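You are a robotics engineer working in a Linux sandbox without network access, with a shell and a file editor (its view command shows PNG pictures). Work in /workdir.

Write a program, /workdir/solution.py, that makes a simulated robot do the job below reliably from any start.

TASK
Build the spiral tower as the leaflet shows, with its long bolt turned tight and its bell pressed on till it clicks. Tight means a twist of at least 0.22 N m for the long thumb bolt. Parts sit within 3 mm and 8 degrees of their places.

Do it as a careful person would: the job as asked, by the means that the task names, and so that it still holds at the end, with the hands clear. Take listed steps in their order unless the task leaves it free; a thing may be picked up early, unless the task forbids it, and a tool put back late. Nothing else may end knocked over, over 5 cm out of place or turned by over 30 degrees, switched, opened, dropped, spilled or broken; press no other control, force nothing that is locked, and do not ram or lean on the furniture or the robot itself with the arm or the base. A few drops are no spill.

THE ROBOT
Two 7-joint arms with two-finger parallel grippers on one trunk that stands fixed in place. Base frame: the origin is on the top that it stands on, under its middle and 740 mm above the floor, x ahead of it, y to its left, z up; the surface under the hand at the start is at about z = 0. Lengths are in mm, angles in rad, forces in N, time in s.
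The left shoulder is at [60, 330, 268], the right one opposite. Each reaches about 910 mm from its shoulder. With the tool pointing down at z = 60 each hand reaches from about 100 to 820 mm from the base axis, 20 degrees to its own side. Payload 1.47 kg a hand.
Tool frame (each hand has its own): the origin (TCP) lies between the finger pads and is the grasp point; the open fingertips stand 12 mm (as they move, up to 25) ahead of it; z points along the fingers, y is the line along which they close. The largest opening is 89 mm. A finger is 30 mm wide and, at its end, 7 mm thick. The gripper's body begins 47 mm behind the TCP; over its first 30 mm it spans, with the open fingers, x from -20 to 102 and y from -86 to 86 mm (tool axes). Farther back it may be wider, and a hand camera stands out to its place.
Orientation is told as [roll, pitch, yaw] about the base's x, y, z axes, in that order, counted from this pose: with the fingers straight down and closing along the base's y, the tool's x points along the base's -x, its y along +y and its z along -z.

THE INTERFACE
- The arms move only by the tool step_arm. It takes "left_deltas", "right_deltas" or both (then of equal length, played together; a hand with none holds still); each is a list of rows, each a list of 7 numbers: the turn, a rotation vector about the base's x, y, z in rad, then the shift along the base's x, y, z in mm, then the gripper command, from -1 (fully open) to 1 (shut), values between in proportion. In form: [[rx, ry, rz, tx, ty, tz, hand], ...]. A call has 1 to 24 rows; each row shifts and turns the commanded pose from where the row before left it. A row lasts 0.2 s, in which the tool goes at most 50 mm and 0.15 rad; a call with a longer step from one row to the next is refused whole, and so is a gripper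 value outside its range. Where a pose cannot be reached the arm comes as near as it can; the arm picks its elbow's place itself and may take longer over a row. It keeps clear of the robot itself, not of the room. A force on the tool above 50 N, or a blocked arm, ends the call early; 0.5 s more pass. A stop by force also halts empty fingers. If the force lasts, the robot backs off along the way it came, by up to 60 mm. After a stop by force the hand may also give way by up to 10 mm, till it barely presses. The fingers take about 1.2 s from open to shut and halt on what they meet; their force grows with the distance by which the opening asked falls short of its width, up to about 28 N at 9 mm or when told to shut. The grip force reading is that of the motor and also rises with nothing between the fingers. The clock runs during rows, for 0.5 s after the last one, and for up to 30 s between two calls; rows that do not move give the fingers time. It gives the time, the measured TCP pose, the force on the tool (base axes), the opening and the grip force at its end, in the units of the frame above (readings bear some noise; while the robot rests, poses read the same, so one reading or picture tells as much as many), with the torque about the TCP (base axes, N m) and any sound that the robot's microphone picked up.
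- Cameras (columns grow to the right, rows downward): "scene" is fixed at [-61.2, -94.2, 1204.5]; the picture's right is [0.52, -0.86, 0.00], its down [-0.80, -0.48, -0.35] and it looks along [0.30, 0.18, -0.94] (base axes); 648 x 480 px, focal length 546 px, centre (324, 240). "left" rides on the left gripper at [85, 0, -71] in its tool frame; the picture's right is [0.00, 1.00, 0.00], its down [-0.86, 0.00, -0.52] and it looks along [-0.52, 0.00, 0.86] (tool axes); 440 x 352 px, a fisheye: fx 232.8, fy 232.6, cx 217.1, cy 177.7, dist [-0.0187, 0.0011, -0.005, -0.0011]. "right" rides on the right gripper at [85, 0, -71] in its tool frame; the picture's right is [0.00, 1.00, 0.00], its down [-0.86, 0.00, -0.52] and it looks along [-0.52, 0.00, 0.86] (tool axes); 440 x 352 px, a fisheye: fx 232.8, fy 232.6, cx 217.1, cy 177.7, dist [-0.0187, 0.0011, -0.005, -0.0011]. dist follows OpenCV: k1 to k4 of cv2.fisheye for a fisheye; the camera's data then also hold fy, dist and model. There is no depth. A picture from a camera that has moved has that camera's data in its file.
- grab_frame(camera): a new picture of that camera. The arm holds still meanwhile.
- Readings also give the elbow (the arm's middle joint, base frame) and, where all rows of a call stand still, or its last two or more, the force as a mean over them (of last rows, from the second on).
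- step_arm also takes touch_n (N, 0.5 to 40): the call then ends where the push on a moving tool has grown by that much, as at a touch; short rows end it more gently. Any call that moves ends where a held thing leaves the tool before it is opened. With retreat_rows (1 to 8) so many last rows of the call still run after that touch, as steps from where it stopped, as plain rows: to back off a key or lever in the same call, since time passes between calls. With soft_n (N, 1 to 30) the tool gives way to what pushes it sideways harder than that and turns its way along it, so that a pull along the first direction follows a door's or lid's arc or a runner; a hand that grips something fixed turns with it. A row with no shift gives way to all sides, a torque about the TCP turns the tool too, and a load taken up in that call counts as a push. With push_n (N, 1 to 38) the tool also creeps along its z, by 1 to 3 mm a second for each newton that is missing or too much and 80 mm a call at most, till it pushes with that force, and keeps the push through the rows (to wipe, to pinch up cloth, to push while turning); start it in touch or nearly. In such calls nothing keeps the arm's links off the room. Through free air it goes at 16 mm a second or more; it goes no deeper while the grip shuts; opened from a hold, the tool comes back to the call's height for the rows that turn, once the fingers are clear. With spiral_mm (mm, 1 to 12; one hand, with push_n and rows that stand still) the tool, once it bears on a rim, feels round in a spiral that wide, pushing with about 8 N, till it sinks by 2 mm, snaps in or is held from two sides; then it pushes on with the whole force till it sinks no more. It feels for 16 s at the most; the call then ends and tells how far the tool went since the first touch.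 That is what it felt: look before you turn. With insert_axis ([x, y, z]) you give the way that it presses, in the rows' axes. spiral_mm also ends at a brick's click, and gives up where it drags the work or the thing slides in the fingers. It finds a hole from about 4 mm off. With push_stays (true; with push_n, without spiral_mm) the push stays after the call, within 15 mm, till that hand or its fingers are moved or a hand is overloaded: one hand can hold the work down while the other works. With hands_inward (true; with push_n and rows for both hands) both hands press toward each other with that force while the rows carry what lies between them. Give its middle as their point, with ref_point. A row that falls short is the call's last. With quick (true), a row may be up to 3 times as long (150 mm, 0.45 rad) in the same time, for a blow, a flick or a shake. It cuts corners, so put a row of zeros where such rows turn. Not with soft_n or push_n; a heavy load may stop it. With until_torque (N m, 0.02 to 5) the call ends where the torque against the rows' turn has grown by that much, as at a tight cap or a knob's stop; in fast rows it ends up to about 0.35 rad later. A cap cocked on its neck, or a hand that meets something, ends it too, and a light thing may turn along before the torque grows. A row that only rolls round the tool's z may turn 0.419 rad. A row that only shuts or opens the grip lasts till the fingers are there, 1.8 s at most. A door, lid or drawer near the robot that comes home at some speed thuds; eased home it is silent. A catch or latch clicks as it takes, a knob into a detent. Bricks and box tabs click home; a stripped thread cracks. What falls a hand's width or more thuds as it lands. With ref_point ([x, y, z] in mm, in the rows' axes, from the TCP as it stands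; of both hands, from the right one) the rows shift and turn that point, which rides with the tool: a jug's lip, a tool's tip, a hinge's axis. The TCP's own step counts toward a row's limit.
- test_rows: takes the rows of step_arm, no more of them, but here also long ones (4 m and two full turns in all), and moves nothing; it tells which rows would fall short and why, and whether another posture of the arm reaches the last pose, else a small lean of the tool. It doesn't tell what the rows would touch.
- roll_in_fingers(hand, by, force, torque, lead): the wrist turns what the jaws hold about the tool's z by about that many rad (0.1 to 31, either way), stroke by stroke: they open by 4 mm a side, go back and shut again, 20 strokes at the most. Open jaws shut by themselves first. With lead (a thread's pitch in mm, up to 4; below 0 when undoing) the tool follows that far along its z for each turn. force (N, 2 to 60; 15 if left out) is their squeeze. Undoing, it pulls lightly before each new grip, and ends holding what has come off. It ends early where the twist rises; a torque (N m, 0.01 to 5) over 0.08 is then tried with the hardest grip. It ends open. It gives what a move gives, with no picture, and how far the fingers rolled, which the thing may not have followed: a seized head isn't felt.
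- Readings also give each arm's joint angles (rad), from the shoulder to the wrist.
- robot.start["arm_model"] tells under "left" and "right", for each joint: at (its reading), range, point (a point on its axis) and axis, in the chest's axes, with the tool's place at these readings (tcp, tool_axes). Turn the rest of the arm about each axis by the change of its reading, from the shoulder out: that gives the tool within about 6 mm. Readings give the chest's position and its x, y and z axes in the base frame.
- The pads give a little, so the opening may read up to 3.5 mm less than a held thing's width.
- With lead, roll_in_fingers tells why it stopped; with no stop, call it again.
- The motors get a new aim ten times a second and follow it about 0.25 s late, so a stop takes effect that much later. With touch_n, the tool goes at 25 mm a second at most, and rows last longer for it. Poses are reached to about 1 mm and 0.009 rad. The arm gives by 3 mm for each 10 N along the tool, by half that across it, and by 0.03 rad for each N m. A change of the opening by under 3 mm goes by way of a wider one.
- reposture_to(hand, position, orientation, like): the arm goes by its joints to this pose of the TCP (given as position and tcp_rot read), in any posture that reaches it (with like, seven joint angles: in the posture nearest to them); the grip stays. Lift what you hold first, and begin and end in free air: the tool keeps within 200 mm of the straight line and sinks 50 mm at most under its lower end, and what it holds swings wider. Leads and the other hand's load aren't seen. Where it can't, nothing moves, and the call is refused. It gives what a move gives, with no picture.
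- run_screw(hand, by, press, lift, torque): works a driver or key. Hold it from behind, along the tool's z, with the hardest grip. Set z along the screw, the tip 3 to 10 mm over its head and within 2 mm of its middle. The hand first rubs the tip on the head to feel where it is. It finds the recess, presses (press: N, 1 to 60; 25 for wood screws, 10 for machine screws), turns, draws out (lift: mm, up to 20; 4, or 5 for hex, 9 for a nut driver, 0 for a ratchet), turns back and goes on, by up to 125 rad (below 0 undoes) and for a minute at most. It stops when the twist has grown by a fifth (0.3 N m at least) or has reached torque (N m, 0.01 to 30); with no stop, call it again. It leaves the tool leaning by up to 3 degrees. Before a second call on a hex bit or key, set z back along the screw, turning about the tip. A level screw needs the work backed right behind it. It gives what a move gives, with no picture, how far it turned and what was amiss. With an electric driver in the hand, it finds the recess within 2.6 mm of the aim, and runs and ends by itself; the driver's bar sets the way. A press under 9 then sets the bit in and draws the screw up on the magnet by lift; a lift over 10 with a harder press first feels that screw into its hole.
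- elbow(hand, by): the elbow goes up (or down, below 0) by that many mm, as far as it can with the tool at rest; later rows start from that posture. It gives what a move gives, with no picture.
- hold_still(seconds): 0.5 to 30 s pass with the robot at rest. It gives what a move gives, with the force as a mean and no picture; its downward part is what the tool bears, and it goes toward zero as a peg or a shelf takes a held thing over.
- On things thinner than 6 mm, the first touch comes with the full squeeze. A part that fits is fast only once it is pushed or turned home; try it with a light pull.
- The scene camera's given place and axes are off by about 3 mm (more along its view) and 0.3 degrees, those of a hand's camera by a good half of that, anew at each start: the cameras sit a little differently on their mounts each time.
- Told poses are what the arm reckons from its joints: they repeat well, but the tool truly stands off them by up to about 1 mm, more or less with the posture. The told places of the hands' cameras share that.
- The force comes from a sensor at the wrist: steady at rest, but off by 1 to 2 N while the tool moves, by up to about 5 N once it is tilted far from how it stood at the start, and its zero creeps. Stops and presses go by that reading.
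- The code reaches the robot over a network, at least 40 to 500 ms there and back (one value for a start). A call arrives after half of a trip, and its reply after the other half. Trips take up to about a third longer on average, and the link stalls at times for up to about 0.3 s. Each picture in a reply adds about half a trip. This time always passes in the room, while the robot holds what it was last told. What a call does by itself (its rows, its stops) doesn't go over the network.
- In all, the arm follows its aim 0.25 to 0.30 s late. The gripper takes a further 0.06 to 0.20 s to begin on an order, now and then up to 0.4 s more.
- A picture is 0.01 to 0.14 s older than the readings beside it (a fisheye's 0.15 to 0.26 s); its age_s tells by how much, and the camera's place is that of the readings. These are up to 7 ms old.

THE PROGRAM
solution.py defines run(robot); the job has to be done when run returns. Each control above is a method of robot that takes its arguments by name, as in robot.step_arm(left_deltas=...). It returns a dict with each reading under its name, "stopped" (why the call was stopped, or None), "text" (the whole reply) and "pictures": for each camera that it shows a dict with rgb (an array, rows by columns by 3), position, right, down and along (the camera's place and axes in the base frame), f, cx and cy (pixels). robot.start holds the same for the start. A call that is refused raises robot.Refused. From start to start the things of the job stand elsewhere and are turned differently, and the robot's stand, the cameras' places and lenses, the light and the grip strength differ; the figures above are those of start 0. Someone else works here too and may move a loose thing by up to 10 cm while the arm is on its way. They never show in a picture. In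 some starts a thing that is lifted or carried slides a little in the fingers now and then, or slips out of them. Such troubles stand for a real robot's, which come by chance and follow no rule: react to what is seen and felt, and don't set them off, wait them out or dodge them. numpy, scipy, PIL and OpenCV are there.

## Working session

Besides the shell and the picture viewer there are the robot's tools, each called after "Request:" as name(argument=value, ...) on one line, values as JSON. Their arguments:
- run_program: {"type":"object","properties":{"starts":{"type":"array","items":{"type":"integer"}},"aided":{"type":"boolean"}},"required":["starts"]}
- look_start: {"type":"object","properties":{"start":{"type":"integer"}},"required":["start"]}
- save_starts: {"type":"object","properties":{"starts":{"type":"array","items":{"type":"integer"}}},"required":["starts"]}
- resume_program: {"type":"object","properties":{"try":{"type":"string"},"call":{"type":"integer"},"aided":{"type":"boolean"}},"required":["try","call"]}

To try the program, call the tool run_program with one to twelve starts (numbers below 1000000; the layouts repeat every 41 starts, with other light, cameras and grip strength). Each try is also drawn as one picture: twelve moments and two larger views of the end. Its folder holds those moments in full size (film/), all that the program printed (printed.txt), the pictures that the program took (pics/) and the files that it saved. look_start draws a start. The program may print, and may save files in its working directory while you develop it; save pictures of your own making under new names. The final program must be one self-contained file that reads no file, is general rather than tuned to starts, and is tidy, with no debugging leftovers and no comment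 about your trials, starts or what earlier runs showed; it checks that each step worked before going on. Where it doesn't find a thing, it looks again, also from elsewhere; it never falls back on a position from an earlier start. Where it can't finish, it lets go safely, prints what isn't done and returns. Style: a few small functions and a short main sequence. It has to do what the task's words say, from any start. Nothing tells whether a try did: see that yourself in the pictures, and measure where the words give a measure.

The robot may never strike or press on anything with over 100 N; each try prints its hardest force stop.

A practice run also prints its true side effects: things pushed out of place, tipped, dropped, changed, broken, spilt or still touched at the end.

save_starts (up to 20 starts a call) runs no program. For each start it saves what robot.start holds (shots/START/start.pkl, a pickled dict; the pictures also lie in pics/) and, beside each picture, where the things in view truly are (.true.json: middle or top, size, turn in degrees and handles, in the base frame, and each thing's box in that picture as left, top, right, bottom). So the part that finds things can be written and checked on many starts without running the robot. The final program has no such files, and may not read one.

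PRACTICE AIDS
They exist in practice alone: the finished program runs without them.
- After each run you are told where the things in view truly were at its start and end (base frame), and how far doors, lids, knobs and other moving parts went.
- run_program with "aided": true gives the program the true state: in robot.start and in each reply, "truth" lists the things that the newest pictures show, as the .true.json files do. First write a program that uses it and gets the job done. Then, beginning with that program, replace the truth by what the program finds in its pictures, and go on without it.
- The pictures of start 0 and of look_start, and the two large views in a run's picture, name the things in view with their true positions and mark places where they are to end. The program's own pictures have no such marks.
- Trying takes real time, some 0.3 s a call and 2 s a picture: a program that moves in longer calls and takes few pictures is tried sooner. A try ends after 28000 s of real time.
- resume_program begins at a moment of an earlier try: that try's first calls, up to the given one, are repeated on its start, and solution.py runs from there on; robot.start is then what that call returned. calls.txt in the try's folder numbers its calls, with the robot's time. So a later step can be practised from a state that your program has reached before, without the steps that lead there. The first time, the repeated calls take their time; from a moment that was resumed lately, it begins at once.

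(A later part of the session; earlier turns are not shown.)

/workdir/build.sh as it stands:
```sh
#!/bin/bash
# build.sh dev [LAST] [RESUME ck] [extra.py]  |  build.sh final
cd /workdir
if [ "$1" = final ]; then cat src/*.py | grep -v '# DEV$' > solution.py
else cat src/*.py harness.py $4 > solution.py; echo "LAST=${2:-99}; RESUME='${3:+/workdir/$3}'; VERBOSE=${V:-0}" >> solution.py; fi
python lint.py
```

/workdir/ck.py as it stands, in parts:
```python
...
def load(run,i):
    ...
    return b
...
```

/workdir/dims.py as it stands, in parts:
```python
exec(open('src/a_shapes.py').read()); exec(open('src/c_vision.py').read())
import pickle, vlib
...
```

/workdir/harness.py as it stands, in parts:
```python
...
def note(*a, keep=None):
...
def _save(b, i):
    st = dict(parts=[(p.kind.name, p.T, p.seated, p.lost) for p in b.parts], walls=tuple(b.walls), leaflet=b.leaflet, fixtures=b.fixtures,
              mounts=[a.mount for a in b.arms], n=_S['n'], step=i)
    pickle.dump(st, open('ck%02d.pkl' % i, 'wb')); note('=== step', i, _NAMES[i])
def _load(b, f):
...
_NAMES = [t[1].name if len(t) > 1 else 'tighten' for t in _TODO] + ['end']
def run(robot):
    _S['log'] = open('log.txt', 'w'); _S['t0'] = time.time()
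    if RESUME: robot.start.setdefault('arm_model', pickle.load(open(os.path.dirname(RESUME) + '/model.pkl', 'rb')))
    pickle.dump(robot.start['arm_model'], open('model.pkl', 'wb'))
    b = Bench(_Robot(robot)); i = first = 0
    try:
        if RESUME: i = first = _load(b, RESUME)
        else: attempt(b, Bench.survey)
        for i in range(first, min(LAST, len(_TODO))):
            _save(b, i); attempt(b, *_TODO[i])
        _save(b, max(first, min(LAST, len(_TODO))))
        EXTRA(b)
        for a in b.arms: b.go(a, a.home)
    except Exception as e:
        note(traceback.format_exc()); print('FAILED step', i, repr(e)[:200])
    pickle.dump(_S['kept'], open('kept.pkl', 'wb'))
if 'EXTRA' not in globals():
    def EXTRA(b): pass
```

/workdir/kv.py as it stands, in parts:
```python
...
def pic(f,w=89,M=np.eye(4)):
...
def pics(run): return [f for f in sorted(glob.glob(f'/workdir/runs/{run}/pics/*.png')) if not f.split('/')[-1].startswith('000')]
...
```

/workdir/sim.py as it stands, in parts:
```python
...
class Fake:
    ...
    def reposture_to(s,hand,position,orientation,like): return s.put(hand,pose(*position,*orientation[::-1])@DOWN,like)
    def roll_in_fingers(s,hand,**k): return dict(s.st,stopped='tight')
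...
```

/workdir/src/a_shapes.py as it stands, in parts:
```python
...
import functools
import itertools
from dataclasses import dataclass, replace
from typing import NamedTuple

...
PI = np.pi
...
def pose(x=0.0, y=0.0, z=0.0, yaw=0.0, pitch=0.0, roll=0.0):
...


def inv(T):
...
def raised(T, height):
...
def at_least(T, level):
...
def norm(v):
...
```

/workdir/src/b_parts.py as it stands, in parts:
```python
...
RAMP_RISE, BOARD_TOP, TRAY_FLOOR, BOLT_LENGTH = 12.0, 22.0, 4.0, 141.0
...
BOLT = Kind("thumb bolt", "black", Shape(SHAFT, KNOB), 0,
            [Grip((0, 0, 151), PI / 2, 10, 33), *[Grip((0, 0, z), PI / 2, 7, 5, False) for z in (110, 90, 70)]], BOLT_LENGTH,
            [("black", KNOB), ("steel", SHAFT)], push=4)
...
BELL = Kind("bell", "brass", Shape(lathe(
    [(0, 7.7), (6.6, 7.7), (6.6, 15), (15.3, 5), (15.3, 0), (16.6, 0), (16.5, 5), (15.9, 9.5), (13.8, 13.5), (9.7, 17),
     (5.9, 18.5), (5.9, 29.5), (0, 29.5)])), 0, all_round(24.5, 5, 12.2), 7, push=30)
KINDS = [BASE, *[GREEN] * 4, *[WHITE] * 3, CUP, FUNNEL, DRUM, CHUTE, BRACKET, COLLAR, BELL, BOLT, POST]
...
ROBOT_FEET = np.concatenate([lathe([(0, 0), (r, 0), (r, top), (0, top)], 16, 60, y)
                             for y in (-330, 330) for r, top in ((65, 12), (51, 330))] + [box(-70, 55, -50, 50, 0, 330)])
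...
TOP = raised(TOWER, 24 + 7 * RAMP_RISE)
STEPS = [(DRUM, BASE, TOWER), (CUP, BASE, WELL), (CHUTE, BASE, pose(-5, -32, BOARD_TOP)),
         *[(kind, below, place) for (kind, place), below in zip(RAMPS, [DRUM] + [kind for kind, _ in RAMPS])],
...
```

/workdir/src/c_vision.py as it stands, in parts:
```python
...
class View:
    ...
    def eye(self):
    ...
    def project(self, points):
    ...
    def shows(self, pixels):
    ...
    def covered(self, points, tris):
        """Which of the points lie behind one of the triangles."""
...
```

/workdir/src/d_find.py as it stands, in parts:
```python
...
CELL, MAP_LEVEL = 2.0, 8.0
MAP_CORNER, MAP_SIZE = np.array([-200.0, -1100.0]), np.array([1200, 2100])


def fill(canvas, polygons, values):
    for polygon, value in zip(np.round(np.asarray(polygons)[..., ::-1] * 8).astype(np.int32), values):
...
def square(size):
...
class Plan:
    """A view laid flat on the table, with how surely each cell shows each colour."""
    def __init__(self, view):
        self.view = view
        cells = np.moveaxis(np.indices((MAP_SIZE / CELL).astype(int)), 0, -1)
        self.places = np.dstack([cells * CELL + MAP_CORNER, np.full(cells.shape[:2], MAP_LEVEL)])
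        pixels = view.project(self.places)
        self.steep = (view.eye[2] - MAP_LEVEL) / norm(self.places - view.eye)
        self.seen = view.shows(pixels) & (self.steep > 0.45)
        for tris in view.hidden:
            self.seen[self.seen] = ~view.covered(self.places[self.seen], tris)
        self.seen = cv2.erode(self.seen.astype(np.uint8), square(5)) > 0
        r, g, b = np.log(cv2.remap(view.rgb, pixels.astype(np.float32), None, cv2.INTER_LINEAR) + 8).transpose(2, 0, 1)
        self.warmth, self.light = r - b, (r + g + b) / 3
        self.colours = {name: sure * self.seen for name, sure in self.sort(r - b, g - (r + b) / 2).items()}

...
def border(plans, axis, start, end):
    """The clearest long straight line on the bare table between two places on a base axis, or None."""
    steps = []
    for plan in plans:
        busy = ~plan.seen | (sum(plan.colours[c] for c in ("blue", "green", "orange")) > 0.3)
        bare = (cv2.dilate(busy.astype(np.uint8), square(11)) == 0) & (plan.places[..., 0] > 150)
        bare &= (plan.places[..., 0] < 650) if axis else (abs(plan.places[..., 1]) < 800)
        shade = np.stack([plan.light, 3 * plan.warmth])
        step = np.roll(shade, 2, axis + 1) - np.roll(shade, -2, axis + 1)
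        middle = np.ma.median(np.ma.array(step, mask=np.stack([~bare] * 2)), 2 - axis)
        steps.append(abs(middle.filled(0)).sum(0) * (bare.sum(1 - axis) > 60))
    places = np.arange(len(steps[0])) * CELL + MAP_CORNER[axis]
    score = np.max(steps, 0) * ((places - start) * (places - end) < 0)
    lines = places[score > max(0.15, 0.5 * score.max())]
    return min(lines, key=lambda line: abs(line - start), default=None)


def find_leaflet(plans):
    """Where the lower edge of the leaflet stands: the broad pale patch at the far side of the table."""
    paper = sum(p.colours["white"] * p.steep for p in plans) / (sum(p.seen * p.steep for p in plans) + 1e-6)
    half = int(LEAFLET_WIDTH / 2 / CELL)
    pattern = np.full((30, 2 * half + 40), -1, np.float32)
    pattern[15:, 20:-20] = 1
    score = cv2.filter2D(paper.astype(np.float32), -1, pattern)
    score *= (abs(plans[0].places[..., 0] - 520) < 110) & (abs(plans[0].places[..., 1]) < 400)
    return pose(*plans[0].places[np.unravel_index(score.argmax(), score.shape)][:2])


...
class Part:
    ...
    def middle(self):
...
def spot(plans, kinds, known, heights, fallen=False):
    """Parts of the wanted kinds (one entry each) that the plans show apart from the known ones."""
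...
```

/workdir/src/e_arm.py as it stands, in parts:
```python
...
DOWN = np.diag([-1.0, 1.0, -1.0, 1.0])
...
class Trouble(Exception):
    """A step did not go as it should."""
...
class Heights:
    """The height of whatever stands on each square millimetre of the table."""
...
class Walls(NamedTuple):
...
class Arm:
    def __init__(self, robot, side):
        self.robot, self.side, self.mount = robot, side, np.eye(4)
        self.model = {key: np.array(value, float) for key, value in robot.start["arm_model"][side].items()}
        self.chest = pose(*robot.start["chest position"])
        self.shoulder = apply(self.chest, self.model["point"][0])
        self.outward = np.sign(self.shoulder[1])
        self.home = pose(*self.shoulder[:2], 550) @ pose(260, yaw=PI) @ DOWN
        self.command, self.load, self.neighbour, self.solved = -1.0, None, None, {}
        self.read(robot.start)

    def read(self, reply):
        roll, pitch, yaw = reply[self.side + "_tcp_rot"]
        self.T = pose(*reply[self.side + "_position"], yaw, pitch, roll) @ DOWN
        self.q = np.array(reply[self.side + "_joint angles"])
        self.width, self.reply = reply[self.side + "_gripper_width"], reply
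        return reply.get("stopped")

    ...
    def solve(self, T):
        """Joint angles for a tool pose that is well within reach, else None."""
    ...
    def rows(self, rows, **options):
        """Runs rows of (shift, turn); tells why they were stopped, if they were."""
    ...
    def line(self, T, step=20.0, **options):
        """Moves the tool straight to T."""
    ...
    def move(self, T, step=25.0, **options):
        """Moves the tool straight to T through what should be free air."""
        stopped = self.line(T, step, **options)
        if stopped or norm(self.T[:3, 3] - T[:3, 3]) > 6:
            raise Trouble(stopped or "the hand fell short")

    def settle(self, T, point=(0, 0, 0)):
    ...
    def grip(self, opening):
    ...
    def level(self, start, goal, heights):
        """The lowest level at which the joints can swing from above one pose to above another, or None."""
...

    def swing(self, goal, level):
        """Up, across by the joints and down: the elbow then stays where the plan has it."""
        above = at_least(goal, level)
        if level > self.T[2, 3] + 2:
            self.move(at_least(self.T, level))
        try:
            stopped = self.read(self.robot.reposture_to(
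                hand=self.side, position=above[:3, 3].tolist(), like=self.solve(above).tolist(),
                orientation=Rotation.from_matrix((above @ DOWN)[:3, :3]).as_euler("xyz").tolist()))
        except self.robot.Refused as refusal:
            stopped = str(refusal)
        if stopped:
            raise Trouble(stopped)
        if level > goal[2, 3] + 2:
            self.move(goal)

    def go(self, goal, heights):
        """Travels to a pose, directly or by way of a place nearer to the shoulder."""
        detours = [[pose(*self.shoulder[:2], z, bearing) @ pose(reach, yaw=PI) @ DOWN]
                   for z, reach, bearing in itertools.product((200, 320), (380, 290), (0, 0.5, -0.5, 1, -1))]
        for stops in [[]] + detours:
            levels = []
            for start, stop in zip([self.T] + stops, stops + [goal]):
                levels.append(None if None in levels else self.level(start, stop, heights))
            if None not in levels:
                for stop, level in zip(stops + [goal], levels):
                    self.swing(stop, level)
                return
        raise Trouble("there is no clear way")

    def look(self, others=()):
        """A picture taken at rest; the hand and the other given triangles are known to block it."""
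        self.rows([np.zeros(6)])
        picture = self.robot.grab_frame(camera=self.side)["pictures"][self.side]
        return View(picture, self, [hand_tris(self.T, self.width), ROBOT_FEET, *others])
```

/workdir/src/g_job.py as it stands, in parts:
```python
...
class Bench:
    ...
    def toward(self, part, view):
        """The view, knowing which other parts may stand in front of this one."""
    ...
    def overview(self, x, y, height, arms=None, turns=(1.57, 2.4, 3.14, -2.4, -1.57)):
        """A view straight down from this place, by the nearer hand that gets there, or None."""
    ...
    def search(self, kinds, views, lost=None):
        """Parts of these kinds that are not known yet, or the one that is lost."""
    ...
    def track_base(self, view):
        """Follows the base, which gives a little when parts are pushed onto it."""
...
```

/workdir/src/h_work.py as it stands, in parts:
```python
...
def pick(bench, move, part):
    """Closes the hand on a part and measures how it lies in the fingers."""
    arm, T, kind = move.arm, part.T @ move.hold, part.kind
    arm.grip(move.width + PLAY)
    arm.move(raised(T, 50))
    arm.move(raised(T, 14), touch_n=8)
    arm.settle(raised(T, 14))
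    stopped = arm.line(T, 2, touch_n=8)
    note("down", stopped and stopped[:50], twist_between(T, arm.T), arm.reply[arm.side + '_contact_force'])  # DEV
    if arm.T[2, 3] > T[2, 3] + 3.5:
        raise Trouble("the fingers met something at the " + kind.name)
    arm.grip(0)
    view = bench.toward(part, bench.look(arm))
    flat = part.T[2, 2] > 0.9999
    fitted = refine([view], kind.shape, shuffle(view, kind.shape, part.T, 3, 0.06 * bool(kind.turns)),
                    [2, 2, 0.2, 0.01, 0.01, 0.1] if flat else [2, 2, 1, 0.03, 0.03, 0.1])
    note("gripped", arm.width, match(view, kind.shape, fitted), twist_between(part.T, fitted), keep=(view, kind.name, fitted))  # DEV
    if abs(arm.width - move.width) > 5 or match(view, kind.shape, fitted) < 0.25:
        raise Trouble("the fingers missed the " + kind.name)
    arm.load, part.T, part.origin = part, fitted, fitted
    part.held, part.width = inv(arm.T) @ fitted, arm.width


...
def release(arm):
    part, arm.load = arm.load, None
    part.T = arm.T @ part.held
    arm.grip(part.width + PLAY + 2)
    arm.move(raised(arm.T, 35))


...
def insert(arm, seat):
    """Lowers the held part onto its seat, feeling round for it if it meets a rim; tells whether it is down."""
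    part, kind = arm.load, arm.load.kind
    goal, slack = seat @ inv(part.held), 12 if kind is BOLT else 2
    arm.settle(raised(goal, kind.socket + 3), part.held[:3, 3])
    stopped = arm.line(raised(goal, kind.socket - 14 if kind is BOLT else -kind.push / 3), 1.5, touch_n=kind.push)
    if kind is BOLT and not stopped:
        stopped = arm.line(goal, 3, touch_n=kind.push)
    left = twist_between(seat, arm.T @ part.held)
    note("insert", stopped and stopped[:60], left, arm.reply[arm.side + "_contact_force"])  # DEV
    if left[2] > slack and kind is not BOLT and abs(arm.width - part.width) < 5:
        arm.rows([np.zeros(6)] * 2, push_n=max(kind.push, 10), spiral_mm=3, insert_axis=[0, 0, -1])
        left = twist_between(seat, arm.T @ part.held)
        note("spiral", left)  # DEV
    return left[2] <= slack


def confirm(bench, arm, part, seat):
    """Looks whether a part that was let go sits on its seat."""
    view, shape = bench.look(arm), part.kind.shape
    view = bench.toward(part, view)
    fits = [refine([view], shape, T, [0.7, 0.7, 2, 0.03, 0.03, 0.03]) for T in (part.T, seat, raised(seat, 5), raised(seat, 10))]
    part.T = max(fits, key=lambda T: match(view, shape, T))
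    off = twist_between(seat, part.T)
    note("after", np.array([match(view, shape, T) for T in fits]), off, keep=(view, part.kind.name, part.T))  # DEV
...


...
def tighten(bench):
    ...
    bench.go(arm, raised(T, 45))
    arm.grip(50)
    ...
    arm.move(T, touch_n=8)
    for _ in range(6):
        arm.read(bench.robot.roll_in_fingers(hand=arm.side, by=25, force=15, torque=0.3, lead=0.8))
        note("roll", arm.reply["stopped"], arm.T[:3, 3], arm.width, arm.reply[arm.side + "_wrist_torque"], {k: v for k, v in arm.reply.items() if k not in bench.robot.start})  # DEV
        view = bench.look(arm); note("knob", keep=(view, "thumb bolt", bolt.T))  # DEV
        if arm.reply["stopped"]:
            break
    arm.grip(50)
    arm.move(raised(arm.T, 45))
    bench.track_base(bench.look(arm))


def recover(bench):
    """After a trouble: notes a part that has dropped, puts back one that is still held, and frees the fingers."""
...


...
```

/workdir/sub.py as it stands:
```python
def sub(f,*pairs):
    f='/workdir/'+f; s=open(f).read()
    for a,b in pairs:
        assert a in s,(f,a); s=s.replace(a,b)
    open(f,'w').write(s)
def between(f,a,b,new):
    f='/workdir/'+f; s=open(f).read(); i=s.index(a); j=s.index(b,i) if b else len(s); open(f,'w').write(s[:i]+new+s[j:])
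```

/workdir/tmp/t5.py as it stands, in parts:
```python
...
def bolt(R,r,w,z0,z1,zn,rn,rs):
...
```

```bash
cd /workdir; W=420 ./lg 016_start25 | sed -n '/=== step 12/,$p' | grep -v -e ' plan ' -e ' locate' | head -64
```

```text
443 589/33 === step 12 thumb bolt
455 605/46 down None [-0.07 -0.37  0.06 -0.    0.    0.  ] [-0.8, -0.2, 0.2]
458 607/49 gripped 33.7 0.59 [-1.11 -0.84 -0.27 -0.01 -0.01  0.01] #6
462 610/53 in hand 33.7 0.56 [-0.96  0.81 -0.08  0.   -0.    0.01] #7
480 636/75 down None [-0.32 -0.21  0.59  0.    0.    0.01] [-0.4, 0.2, 0.1]
483 638/78 gripped 34.1 0.72 [-0.21  0.27  0.03  0.02  0.01  0.  ] #9
487 645/86 in hand 34.1 0.65 [ 0.85 -0.27 -0.64  0.01  0.    0.01] #10
487 645/86 base 0.69 88 [ 1.51 -0.95  0.06]
487 645/87 aim 0.68 126 [-0.59  1.07 -0.  ] #11
492 650/93 insert stopped in row 6 (left hand): the force on the tool changed  [  1.13  -0.56 139.34  -0.    -0.    -0.  ] [-1.1, 0.0, 0.8]
495 652/96 in hand 34.1 0.66 [ 1.27 -0.55  0.02 -0.   -0.01  0.01] #12
495 652/96 base 0.69 93 [-0.07  0.24  0.12]
495 652/96 aim 0.64 101 [ 0.15 -0.07  0.  ] #13
502 668/130 insert stopped in row 18 (left hand): the force on the tool changed [-0.66 -2.78  7.16 -0.01 -0.   -0.  ] [-1.4, -4.2, 0.0]
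506 671/134 after [0.49 0.05 0.3  0.  ] [-0.72 -2.82  6.73 -0.01 -0.   -0.03] #14
506 671/134 === step 13 tighten
512 678/141 base 0.71 386 [-1.44  0.59 -0.43]
512 678/141 knob 0.13 #15
514 748/279   > roll_in_fingers ['fingers rolled: 18.5', 'strokes: 7']
514 748/279 roll None [339.4  71.3 194.5] 50.4 [0.0, -0.14, -0.01] {'left_mean force': [0.07, 0.15, -0.6], 'right_mean force': [-0.92, -0.24, -0.12], 'fingers rolled': 18.5, 'strokes': 7}
516 749/282 knob #16
517 813/414   > roll_in_fingers ['fingers rolled: 15.708', 'strokes: 6']
517 813/414 roll None [339.1  71.1 192.9] 49.9 [0.0, -0.13, -0.02] {'left_mean force': [-0.25, -0.04, -0.48], 'right_mean force': [-0.96, -0.12, -0.35], 'fingers rolled': 15.708, 'strokes': 6}
519 814/416 knob #17
520 851/493   > roll_in_fingers ['fingers rolled: 4.765', 'strokes: 4', 'stopped: the twist at the wrist rose to the torque asked for']
520 851/493 roll the twist at the wrist rose to the torque asked for [339.2  71.  192.2] 49.5 [0.0, -0.15, -0.01] {'left_mean force': [-0.07, 0.32, -0.52], 'right_mean force': [-0.96, -0.16, -0.36], 'fingers rolled': 4.765, 'strokes': 4}
522 852/495 knob #18
523 864/524   > roll_in_fingers ['fingers rolled: 0.017', 'strokes: 2', 'stopped: the twist at the wrist rose to the torque asked for']
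523 864/524 roll the twist at the wrist rose to the torque asked for [339.3  71.1 192.1] 44.4 [0.0, -0.15, -0.01] {'left_mean force': [-0.12, 0.46, -0.52], 'right_mean force': [-1.07, -0.14, -0.38], 'fingers rolled': 0.017, 'strokes': 2}
525 865/526 knob #19
526 878/554   > roll_in_fingers ['fingers rolled: 0.017', 'strokes: 2', 'stopped: the twist at the wrist rose to the torque asked for']
526 878/554 roll the twist at the wrist rose to the torque asked for [339.6  71.1 191.9] 44.4 [0.01, -0.13, -0.01] {'left_mean force': [-0.02, 0.34, -0.44], 'right_mean force': [-1.04, -0.18, -0.21], 'fingers rolled': 0.017, 'strokes': 2}
528 879/556 knob #20
529 891/584   > roll_in_fingers ['fingers rolled: 0.017', 'strokes: 2', 'stopped: the twist at the wrist rose to the torque asked for']
529 891/584 roll the twist at the wrist rose to the torque asked for [339.9  71.3 191.8] 44.4 [-0.01, -0.17, -0.02] {'left_mean force': [0.08, 0.29, -0.55], 'right_mean force': [-1.17, -0.2, -0.33], 'fingers rolled': 0.017, 'strokes': 2}
531 892/586 knob #21
535 895/590 base 0.72 400 [ 0.29 -0.14  0.02]
535 895/590 === step 14 bell post
548 913/605 down None [-0.91 -0.32 -0.15 -0.    0.    0.  ] [-0.9, -0.1, 0.1]
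551 915/608 gripped 14.1 0.48 [-0.37 -0.24 -0.03 -0.   -0.    0.02] #23
556 923/617 in hand 14.1 0.48 [ 0.05 -0.27 -0.18  0.   -0.01  0.  ] #24
556 923/617 base 0.73 406 [ 0.02 -0.3   0.04]
556 923/617 aim 0.73 406 [-0.  0.  0.] #25
558 927/626 insert None [ 0.45  0.14 -0.8   0.   -0.   -0.  ] [-1.1, -0.8, 2.5]
562 931/631 after [0.46 0.45 0.31 0.2 ] [ 0.66  0.26 -1.22  0.01 -0.01 -0.  ] #26
562 931/631 === step 15 funnel
564 936/636 REFUSED reposture_to it found no way there; nothing moved
564 936/636 TROUBLE it found no way there; nothing moved
578 954/655 down None [ 0.42  0.07 -0.14  0.    0.    0.  ] [-0.9, 0.2, 0.0]
581 957/659 gripped 47.3 0.57 [ 0.52  1.23 -0.03  0.   -0.    0.01] #28
586 962/668 in hand 47.3 0.48 [-0.13 -0.06  0.1  -0.   -0.    0.  ] #29
586 962/668 base 0.78 443 [-0.27 -0.23  0.04]
586 962/668 aim 0.57 136 [0.15 0.19 0.22] #30
591 969/681 insert None [ 1.02 -0.02  0.24 -0.    0.   -0.  ] [-1.7, -1.0, 5.7]
595 972/688 after [0.7  0.7  0.42 0.34] [ 0.88  0.04 -0.14  0.01  0.01  0.  ] #31
595 972/688 === step 16 bell
605 986/700 down None [-0.29 -0.28 -0.12 -0.    0.   -0.  ] [-0.9, 0.2, 0.1]
608 988/704 gripped 12.1 0.7 [-0.33  1.02 -0.06  0.   -0.    0.02] #33
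613 998/714 in hand 12.1 0.57 [ 0.16  0.01  0.34 -0.01  0.    0.  ] #34
613 998/714 base 0.78 380 [ 0.26  0.25 -0.07]
613 998/714 aim 0.58 62 [-0.35 -0.   -0.01] #35
615 1003/727   > step_arm ['heard: snap']
615 1003/727 insert None [ 0.7   2.03 -1.21  0.   -0.    0.  ] [-2.3, -3.6, 15.1]
617 1006/733 TROUBLE the hand fell short
```

```bash
cd /workdir; grep -A3 '=== step 15' runs/016_start25/log.txt | cut -c1-200; grep -h REFUSED runs/01[3-6]*/log.txt | cut -c1-200; for s in 2 12 14 25; do ./lg 013_start$s | sed -n '/=== step 2 /,/=== step 3/p' | grep -e insert -e spiral -e after | cut -c1-150; done; grep -h -e ' insert ' runs/013*/log.txt | sed 's/stopped in row [0-9]* ([a-z]* hand): the force on the tool changed/STOP/' | cut -d' ' -f3- | cut -c1-100 | head -44
```

```text
562 931/631 === step 15 funnel
562 931/632 plan left 2.04 True [ 0.   -0.   45.14] [-0.  0. -1.] [370.98  38.85 143.52]
564 936/636 REFUSED reposture_to it found no way there; nothing moved
564 936/636 TROUBLE it found no way there; nothing moved
564 936/636 REFUSED reposture_to it found no way there; nothing moved
129 190/258 insert stopped in row 10 (right hand): the force on the tool change [ 0.03  0.12  1.13 -0.   -0.    0.  ] [-0.3, -0.5, 1.6]
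133 193/264 after [0.63 0.63 0.4 ] [ 0.12 -0.19  0.15  0.02  0.    0.01] #14
217 343/487 insert None [ 0.34 -0.08  0.63  0.    0.    0.  ] [-1.6, 4.1, 9.0]
221 347/494 after [0.53 0.47 0.27] [ 0.84  0.13 -0.26  0.   -0.   -0.01] #25
160 259/357 insert stopped in row 9 (right hand): the force on the tool changed [ 0.42  0.15  6.87 -0.   -0.    0.  ] [-0.4, -0.3, 0.3]
161 267/377 spiral [-1.2  -0.61  0.96  0.    0.   -0.02]
165 271/384 after [0.59 0.6  0.46] [-0.05 -0.07  1.14  0.01  0.01  0.02] #17
159 236/321 insert stopped in row 8 (left hand): the force on the tool changed  [-0.72 -0.62  4.2   0.01  0.    0.  ] [-0.8, 0.2, 0.4]
160 243/340 spiral [-2.15 -1.06 -0.26  0.   -0.01  0.01]
164 246/345 after [0.63 0.67 0.45] [-0.42 -0.29  1.21  0.01 -0.02  0.01] #18
insert STOP [-0.41  0.02  3.57  0.    0.    0.  ] [0.1, 0.1, 0.1]
insert stopped in row 10 (right hand): the force on the tool change [-0.19  0.1   0.41  0.    0.   -
insert None [ 0.28 -0.18 -0.06 -0.   -0.    0.  ] [-4.5, -1.7, 10.7]
insert None [ 0.34 -0.08  0.63  0.    0.    0.  ] [-1.6, 4.1, 9.0]
insert stopped in row 10 (right hand): the force on the tool change [0.14 0.65 0.63 0.   0.   0.  ] 
insert stopped in row 10 (right hand): the force on the tool change [ 0.55 -0.39  1.15  0.   -0.   -
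insert None [ 1.32 -0.48 -0.15  0.   -0.01  0.  ] [-1.4, -1.7, 9.0]
insert None [ 0.85 -0.68  1.1  -0.   -0.   -0.01] [-1.3, 2.6, 8.2]
insert None [ 0.6   0.97  0.15  0.   -0.    0.  ] [-2.8, -2.0, 11.7]
insert None [ 1.03  0.07  1.   -0.   -0.    0.  ] [-2.1, -1.5, 10.8]
insert None [ 0.08  0.05 -0.07 -0.    0.    0.  ] [-2.0, -4.3, 7.7]
insert STOP [ 0.28 -0.17 -0.3  -0.   -0.   -0.  ] [-0.1, 0.1, 1.1]
insert STOP [ 0.42  0.15  6.87 -0.   -0.    0.  ] [-0.4, -0.3, 0.3]
insert STOP  [ 0.02 -0.08  0.73 -0.    0.   -0.  ] [-0.2, 0.1, 0.8]
insert STOP  [ 0.72 -0.37  0.75 -0.    0.   -0.  ] [-0.2, -0.1, 0.8]
insert None [ 1.08 -0.5   0.65 -0.    0.    0.  ] [-2.4, 2.1, 11.6]
insert None [ 0.71 -1.35  0.76 -0.   -0.   -0.  ] [-1.4, 2.4, 10.9]
insert None [ 0.63 -0.61  0.01  0.    0.    0.  ] [-3.1, 0.5, 11.3]
insert None [ 0.29 -0.84  0.28 -0.    0.    0.  ] [-1.0, 1.7, 10.2]
insert None [ 0.05  1.52  0.69 -0.    0.   -0.01] [-2.0, -2.3, 7.1]
insert None [ 0.75 -0.46  0.26 -0.   -0.    0.  ] [-1.5, 0.1, 8.5]
insert None [ 1.08 -0.12 -0.83  0.    0.    0.  ] [-0.8, 1.0, 6.5]
insert None [ 0.49 -0.02 -1.65  0.    0.   -0.  ] [0.3, -0.5, 0.1]
insert STOP [-0.39 -0.02 -0.13  0.    0.   -0.  ] [0.1, -0.3, 0.7]
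insert None [ 0.23  0.51 -0.29  0.    0.   -0.01] [-2.6, -3.6, 9.7]
insert stopped in row 10 (right hand): the force on the tool change [ 0.03  0.12  1.13 -0.   -0.    
insert stopped in row 10 (right hand): the force on the tool change [ 0.11 -0.04  0.14  0.    0.01  
insert None [ 0.47 -0.52  0.39  0.   -0.    0.  ] [-2.3, 2.3, 8.9]
insert None [ 1.07  0.24  0.41 -0.    0.   -0.  ] [-2.2, -1.3, 10.7]
insert None [ 0.12 -0.75  0.49  0.01  0.   -0.  ] [-3.8, 4.3, 10.3]
insert STOP [ 0.17 -0.18  0.35  0.   -0.    0.  ] [-0.2, -0.2, 0.1]
insert None [ 0.42  0.17  0.06 -0.   -0.   -0.01] [-2.7, -5.7, 11.8]
insert STOP  [-0.72 -0.62  4.2   0.01  0.    0.  ] [-0.8, 0.2, 0.4]
insert None [ 0.28  0.48  0.25  0.    0.   -0.01] [-1.2, -1.9, 9.2]
insert STOP [ 0.59 -0.43  1.09  0.   -0.01 -0.01] [-0.1, -0.2, 0.2]
insert None [ 1.19  0.51  0.28 -0.   -0.01 -0.  ] [-1.4, -3.7, 9.7]
insert None [ 0.88 -0.18  0.16 -0.    0.    0.01] [-2.8, 0.7, 9.7]
insert None [ 0.85 -0.92  0.62 -0.   -0.   -0.  ] [-1.5, 1.2, 9.4]
insert None [ 0.52 -0.62  0.47 -0.    0.    0.01] [-1.8, 1.4, 9.2]
insert None [ 1.65 -1.27 -0.29 -0.    0.   -0.  ] [-1.2, 1.3, 9.3]
insert None [ 0.27  0.12 -0.5   0.   -0.   -0.  ] [-0.8, -1.9, 6.6]
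```

View /workdir/runs/016_start25/film/11_1143s.png

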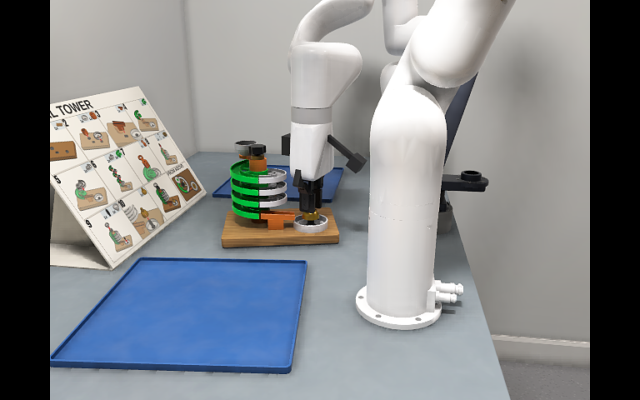

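```bash
cd /workdir; cat > tmp/t6.py <<'E'
import sys; sys.path.insert(0,'/workdir')
from kv import *
import resource
rss=lambda:resource.getrusage(resource.RUSAGE_SELF).ru_maxrss//1024
print(rss()); vs=[pic(f) for f in pics('013_start25')[:7]]; print(rss()); t=time.time()
P=[Plan(v) for v in vs]; print(rss(),time.time()-t,{k:v.dtype for k,v in P[0].colours.items()})
H=Heights([ROBOT_FEET],Walls(-576,666,714)); t=time.time(); f=spot(P,KINDS,[],H); print(rss(),time.time()-t,len(f))
E
OMP_NUM_THREADS=1 python tmp/t6.py; free -m; nproc
```

```text
83
131
786 1.907029628753662 {'green': dtype('float32'), 'blue': dtype('float32'), 'brass': dtype('float32'), 'orange': dtype('float32'), 'wood': dtype('float32'), 'white': dtype('float64'), 'black': dtype('float64'), 'steel': dtype('float64')}
786 39.86600399017334 17
               total        used        free      shared  buff/cache   available
Mem:            3984         307        3598          13         300        3677
Swap:              0           0           0
2
```

```bash
cd /workdir; python - <<'E'
from sub import *
between('src/d_find.py','        cells = np.moveaxis','        self.warmth, self.light','''        coarse, size = PLACES[1::3, 1::3], PLACES.shape[1::-1]
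        pixels, steep = view.project(coarse), (view.eye[2] - MAP_LEVEL) / norm(coarse - view.eye)
        seen = view.shows(pixels) & (steep > 0.45)
        for tris in view.hidden:
            seen[seen] = ~view.covered(coarse[seen], tris)
        pixels, self.steep, seen = (cv2.resize(layer.astype(np.float32), size) for layer in (pixels, steep, seen))
        self.seen = cv2.erode(seen, square(3)) > 0.99
        r, g, b = np.log(cv2.remap(view.rgb, pixels, None, cv2.INTER_LINEAR) + 8).transpose(2, 0, 1)
''')
sub('src/d_find.py',("{name: sure * self.seen for name","{name: np.float16(sure * self.seen) for name"),
("np.array([1200, 2100])\n","np.array([1200, 2100])\nPLACES = np.dstack([*np.indices((MAP_SIZE / CELL).astype(int)), np.ones((MAP_SIZE / CELL).astype(int))])\nPLACES = PLACES * (CELL, CELL, MAP_LEVEL) + (*MAP_CORNER, 0)\n"),
("plan.places","PLACES"),("plans[0].places","PLACES"))
sub('src/b_parts.py',("pose(-5, -32, BOARD_TOP)","pose(-4.6, -32, BOARD_TOP)"))
sub('src/e_arm.py',('''        self.width, self.reply = reply[self.side + "_gripper_width"], reply
''','''        self.width, self.force = reply[self.side + "_gripper_width"], np.array(reply[self.side + "_contact_force"])
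        self.clicked |= any(f"{sound}" in line for line in reply["text"].splitlines() if line.startswith("heard") for sound in ("snap", "click"))
'''),("self.command, self.load, self.neighbour, self.solved = -1.0, None, None, {}","self.command, self.load, self.neighbour, self.solved, self.clicked = -1.0, None, None, {}, False"),
('''        stopped = self.line(T, step, **options)
        if stopped or''','''        stopped = self.line(T, step, **options)
        if not stopped and norm(self.T[:3, 3] - T[:3, 3]) > 4:
            stopped = self.line(T, step, **options)
        if stopped or'''))
between('src/e_arm.py','    def swing(','    def look(','''    def swing(self, goal, level):
        """Up, across by the joints and down, so that the elbow stays as planned; tells whether the robot agreed."""
        above = at_least(goal, level)
        if level > self.T[2, 3] + 2:
            self.move(at_least(self.T, level))
        try:
            stopped = self.read(self.robot.reposture_to(
                hand=self.side, position=above[:3, 3].tolist(), like=self.solve(above).tolist(),
                orientation=Rotation.from_matrix((above @ DOWN)[:3, :3]).as_euler("xyz").tolist()))
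        except self.robot.Refused:
            return False
        if stopped:
            raise Trouble(stopped)
        if level > goal[2, 3] + 2:
            self.move(goal)
        return True

    def go(self, goal, heights):
        """Travels to a pose, directly or by way of a place nearer to the shoulder."""
        detours = [[pose(*self.shoulder[:2], z, bearing) @ pose(reach, yaw=PI) @ DOWN]
                   for z, reach, bearing in itertools.product((200, 320), (380, 290), (0, 0.5, -0.5, 1, -1))]
        for stops in [[]] + detours:
            levels = []
            for start, stop in zip([self.T] + stops, stops + [goal]):
                levels.append(None if None in levels else self.level(start, stop, heights))
            if None not in levels and all(self.swing(stop, level) for stop, level in zip(stops + [goal], levels)):
                return
        raise Trouble("there is no clear way")

''')
sub('src/h_work.py',("arm.reply[arm.side + '_contact_force']","arm.force"),('arm.reply[arm.side + "_contact_force"]',"arm.force"),
('''    part, arm.load = arm.load, None
    part.T = arm.T @ part.held
''','''    """Takes the push off the held part and lets it go."""
    part, arm.load = arm.load, None
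    part.T = arm.T @ part.held
    if arm.force[2] > 4:
        arm.rows([[0, 0, 0.33 * arm.force[2], 0, 0, 0]])
'''),
("-kind.push / 3), 1.5","-kind.push / 2), 1.5"),
("    goal, slack = seat @ inv(part.held), 12 if kind is BOLT else 2\n","    goal, slack, arm.clicked = seat @ inv(part.held), 12 if kind is BOLT else 2, False\n"),
('''    view, shape = bench.look(arm), part.kind.shape
    view = bench.toward(part, view)
''','''    view, shape, place = bench.look(arm), part.kind.shape, inv(bench.base.T) @ seat
    bench.track_base(view)
    view, seat = bench.toward(part, view), bench.base.T @ place
'''),
("if left[2] > slack and kind is not BOLT and","if left[2] > slack and not arm.clicked and kind is not BOLT and"),
("    return left[2] <= slack\n","    return arm.clicked if kind is BELL else left[2] <= slack\n"))
between('src/h_work.py','    for _ in range(6):\n        arm.read(bench.robot.roll','def recover(','''    for _ in range(6):
        stopped = arm.read(bench.robot.roll_in_fingers(hand=arm.side, by=25, force=15, torque=0.32, lead=1.0))
        note("roll", stopped, arm.T[:3, 3])  # DEV
        if stopped:
            break
    arm.grip(50)
    arm.move(raised(arm.T, 45))
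    view = bench.look(arm)
    bench.track_base(view); note("knob", keep=(view, "thumb bolt", bolt.T))  # DEV


''')
E
OMP_NUM_THREADS=1 python tmp/t6.py; grep -n 'reply' src/*.py | cut -c1-120; python - <<'E'
import pickle
s=pickle.load(open('/workdir/shots/2/start.pkl','rb')); print([k for k in s], repr(s.get('text'))[:300])
E
```

```text
127
146
351 0.7172276973724365 {'green': dtype('float16'), 'blue': dtype('float16'), 'brass': dtype('float16'), 'orange': dtype('float16'), 'wood': dtype('float16'), 'white': dtype('float16'), 'black': dtype('float16'), 'steel': dtype('float16')}
356 47.26589345932007 17
src/e_arm.py:100:    def read(self, reply):
src/e_arm.py:101:        roll, pitch, yaw = reply[self.side + "_tcp_rot"]
src/e_arm.py:102:        self.T = pose(*reply[self.side + "_position"], yaw, pitch, roll) @ DOWN
src/e_arm.py:103:        self.q = np.array(reply[self.side + "_joint angles"])
src/e_arm.py:104:        self.width, self.force = reply[self.side + "_gripper_width"], np.array(reply[self.side + "_cont
src/e_arm.py:105:        self.clicked |= any(f"{sound}" in line for line in reply["text"].splitlines() if line.startswit
src/e_arm.py:106:        return reply.get("stopped")
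['stopped', 'text', 'time_s', 'left_position', 'left_tcp_rot', 'left_contact_force', 'left_wrist_torque', 'left_gripper_width', 'left_gripper_force', 'left_joint angles', 'left_elbow', 'right_position', 'right_tcp_rot', 'right_contact_force', 'right_wrist_torque', 'right_gripper_width', 'right_gripper_force', 'right_joint angles', 'right_elbow', 'chest position', 'chest axes', 'pictures', 'arm_model'] 'time_s: 0.0\nleft_position: [462.8, -4.2, 333.8]\nleft_tcp_rot: [0.0, 0.0, 0.002]\nleft_contact_force: [0.0, 0.0, 0.0]\nleft_wrist_torque: [0.0, 0.0, 0.0]\nleft_gripper_width: 88.9\nleft_gripper_force: 0.0\nleft_joint angles: [0.536, 0.161, 0.175, 1.546, -0.028, 1.438, -2.428]\nleft_elbow: [139.0, 
```

```bash
cd /workdir; python - <<'E'
from sub import *
sub('src/e_arm.py',('''any(f"{sound}" in line for line in reply["text"].splitlines() if line.startswith("heard") for sound in ("snap", "click"))''','''bool(re.search("heard.*(snap|click)", reply["text"]))'''))
sub('src/a_shapes.py',("import itertools\n","import itertools\nimport re\n"))
sub('harness.py',("print('FAILED step', i, repr(e)[:200])\n","""print('FAILED step', i, repr(e)[:200])
        try: _save(b, 99); _orbit(b, i)
        except Exception: note(traceback.format_exc())
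"""),("note('=== step', i, _NAMES[i])","note('=== step', i, _NAMES[min(i, 17)])"),
("def run(robot):\n","""def _orbit(b, i):
    ps = [p for p in b.parts if not p.seated and (p.lost or p.failed or hasattr(p, 'held'))]
    for p in ps[:1]:
        for dx, dy, t in ((0, 0, 1.57), (-110, 0, 3.14), (0, 110, 1.57), (0, -110, -1.57), (90, 0, 0.8)):
            v = b.overview(np.clip(p.middle[0], 230, 480) + dx, p.middle[1] + dy, 290, turns=(t, 2.4, -2.4, 1.57, -1.57))
            if v: note('orbit', keep=(v, p.kind.name, p.T))
def run(robot):
"""))
E
./build.sh dev
```

```text
(no output)
```

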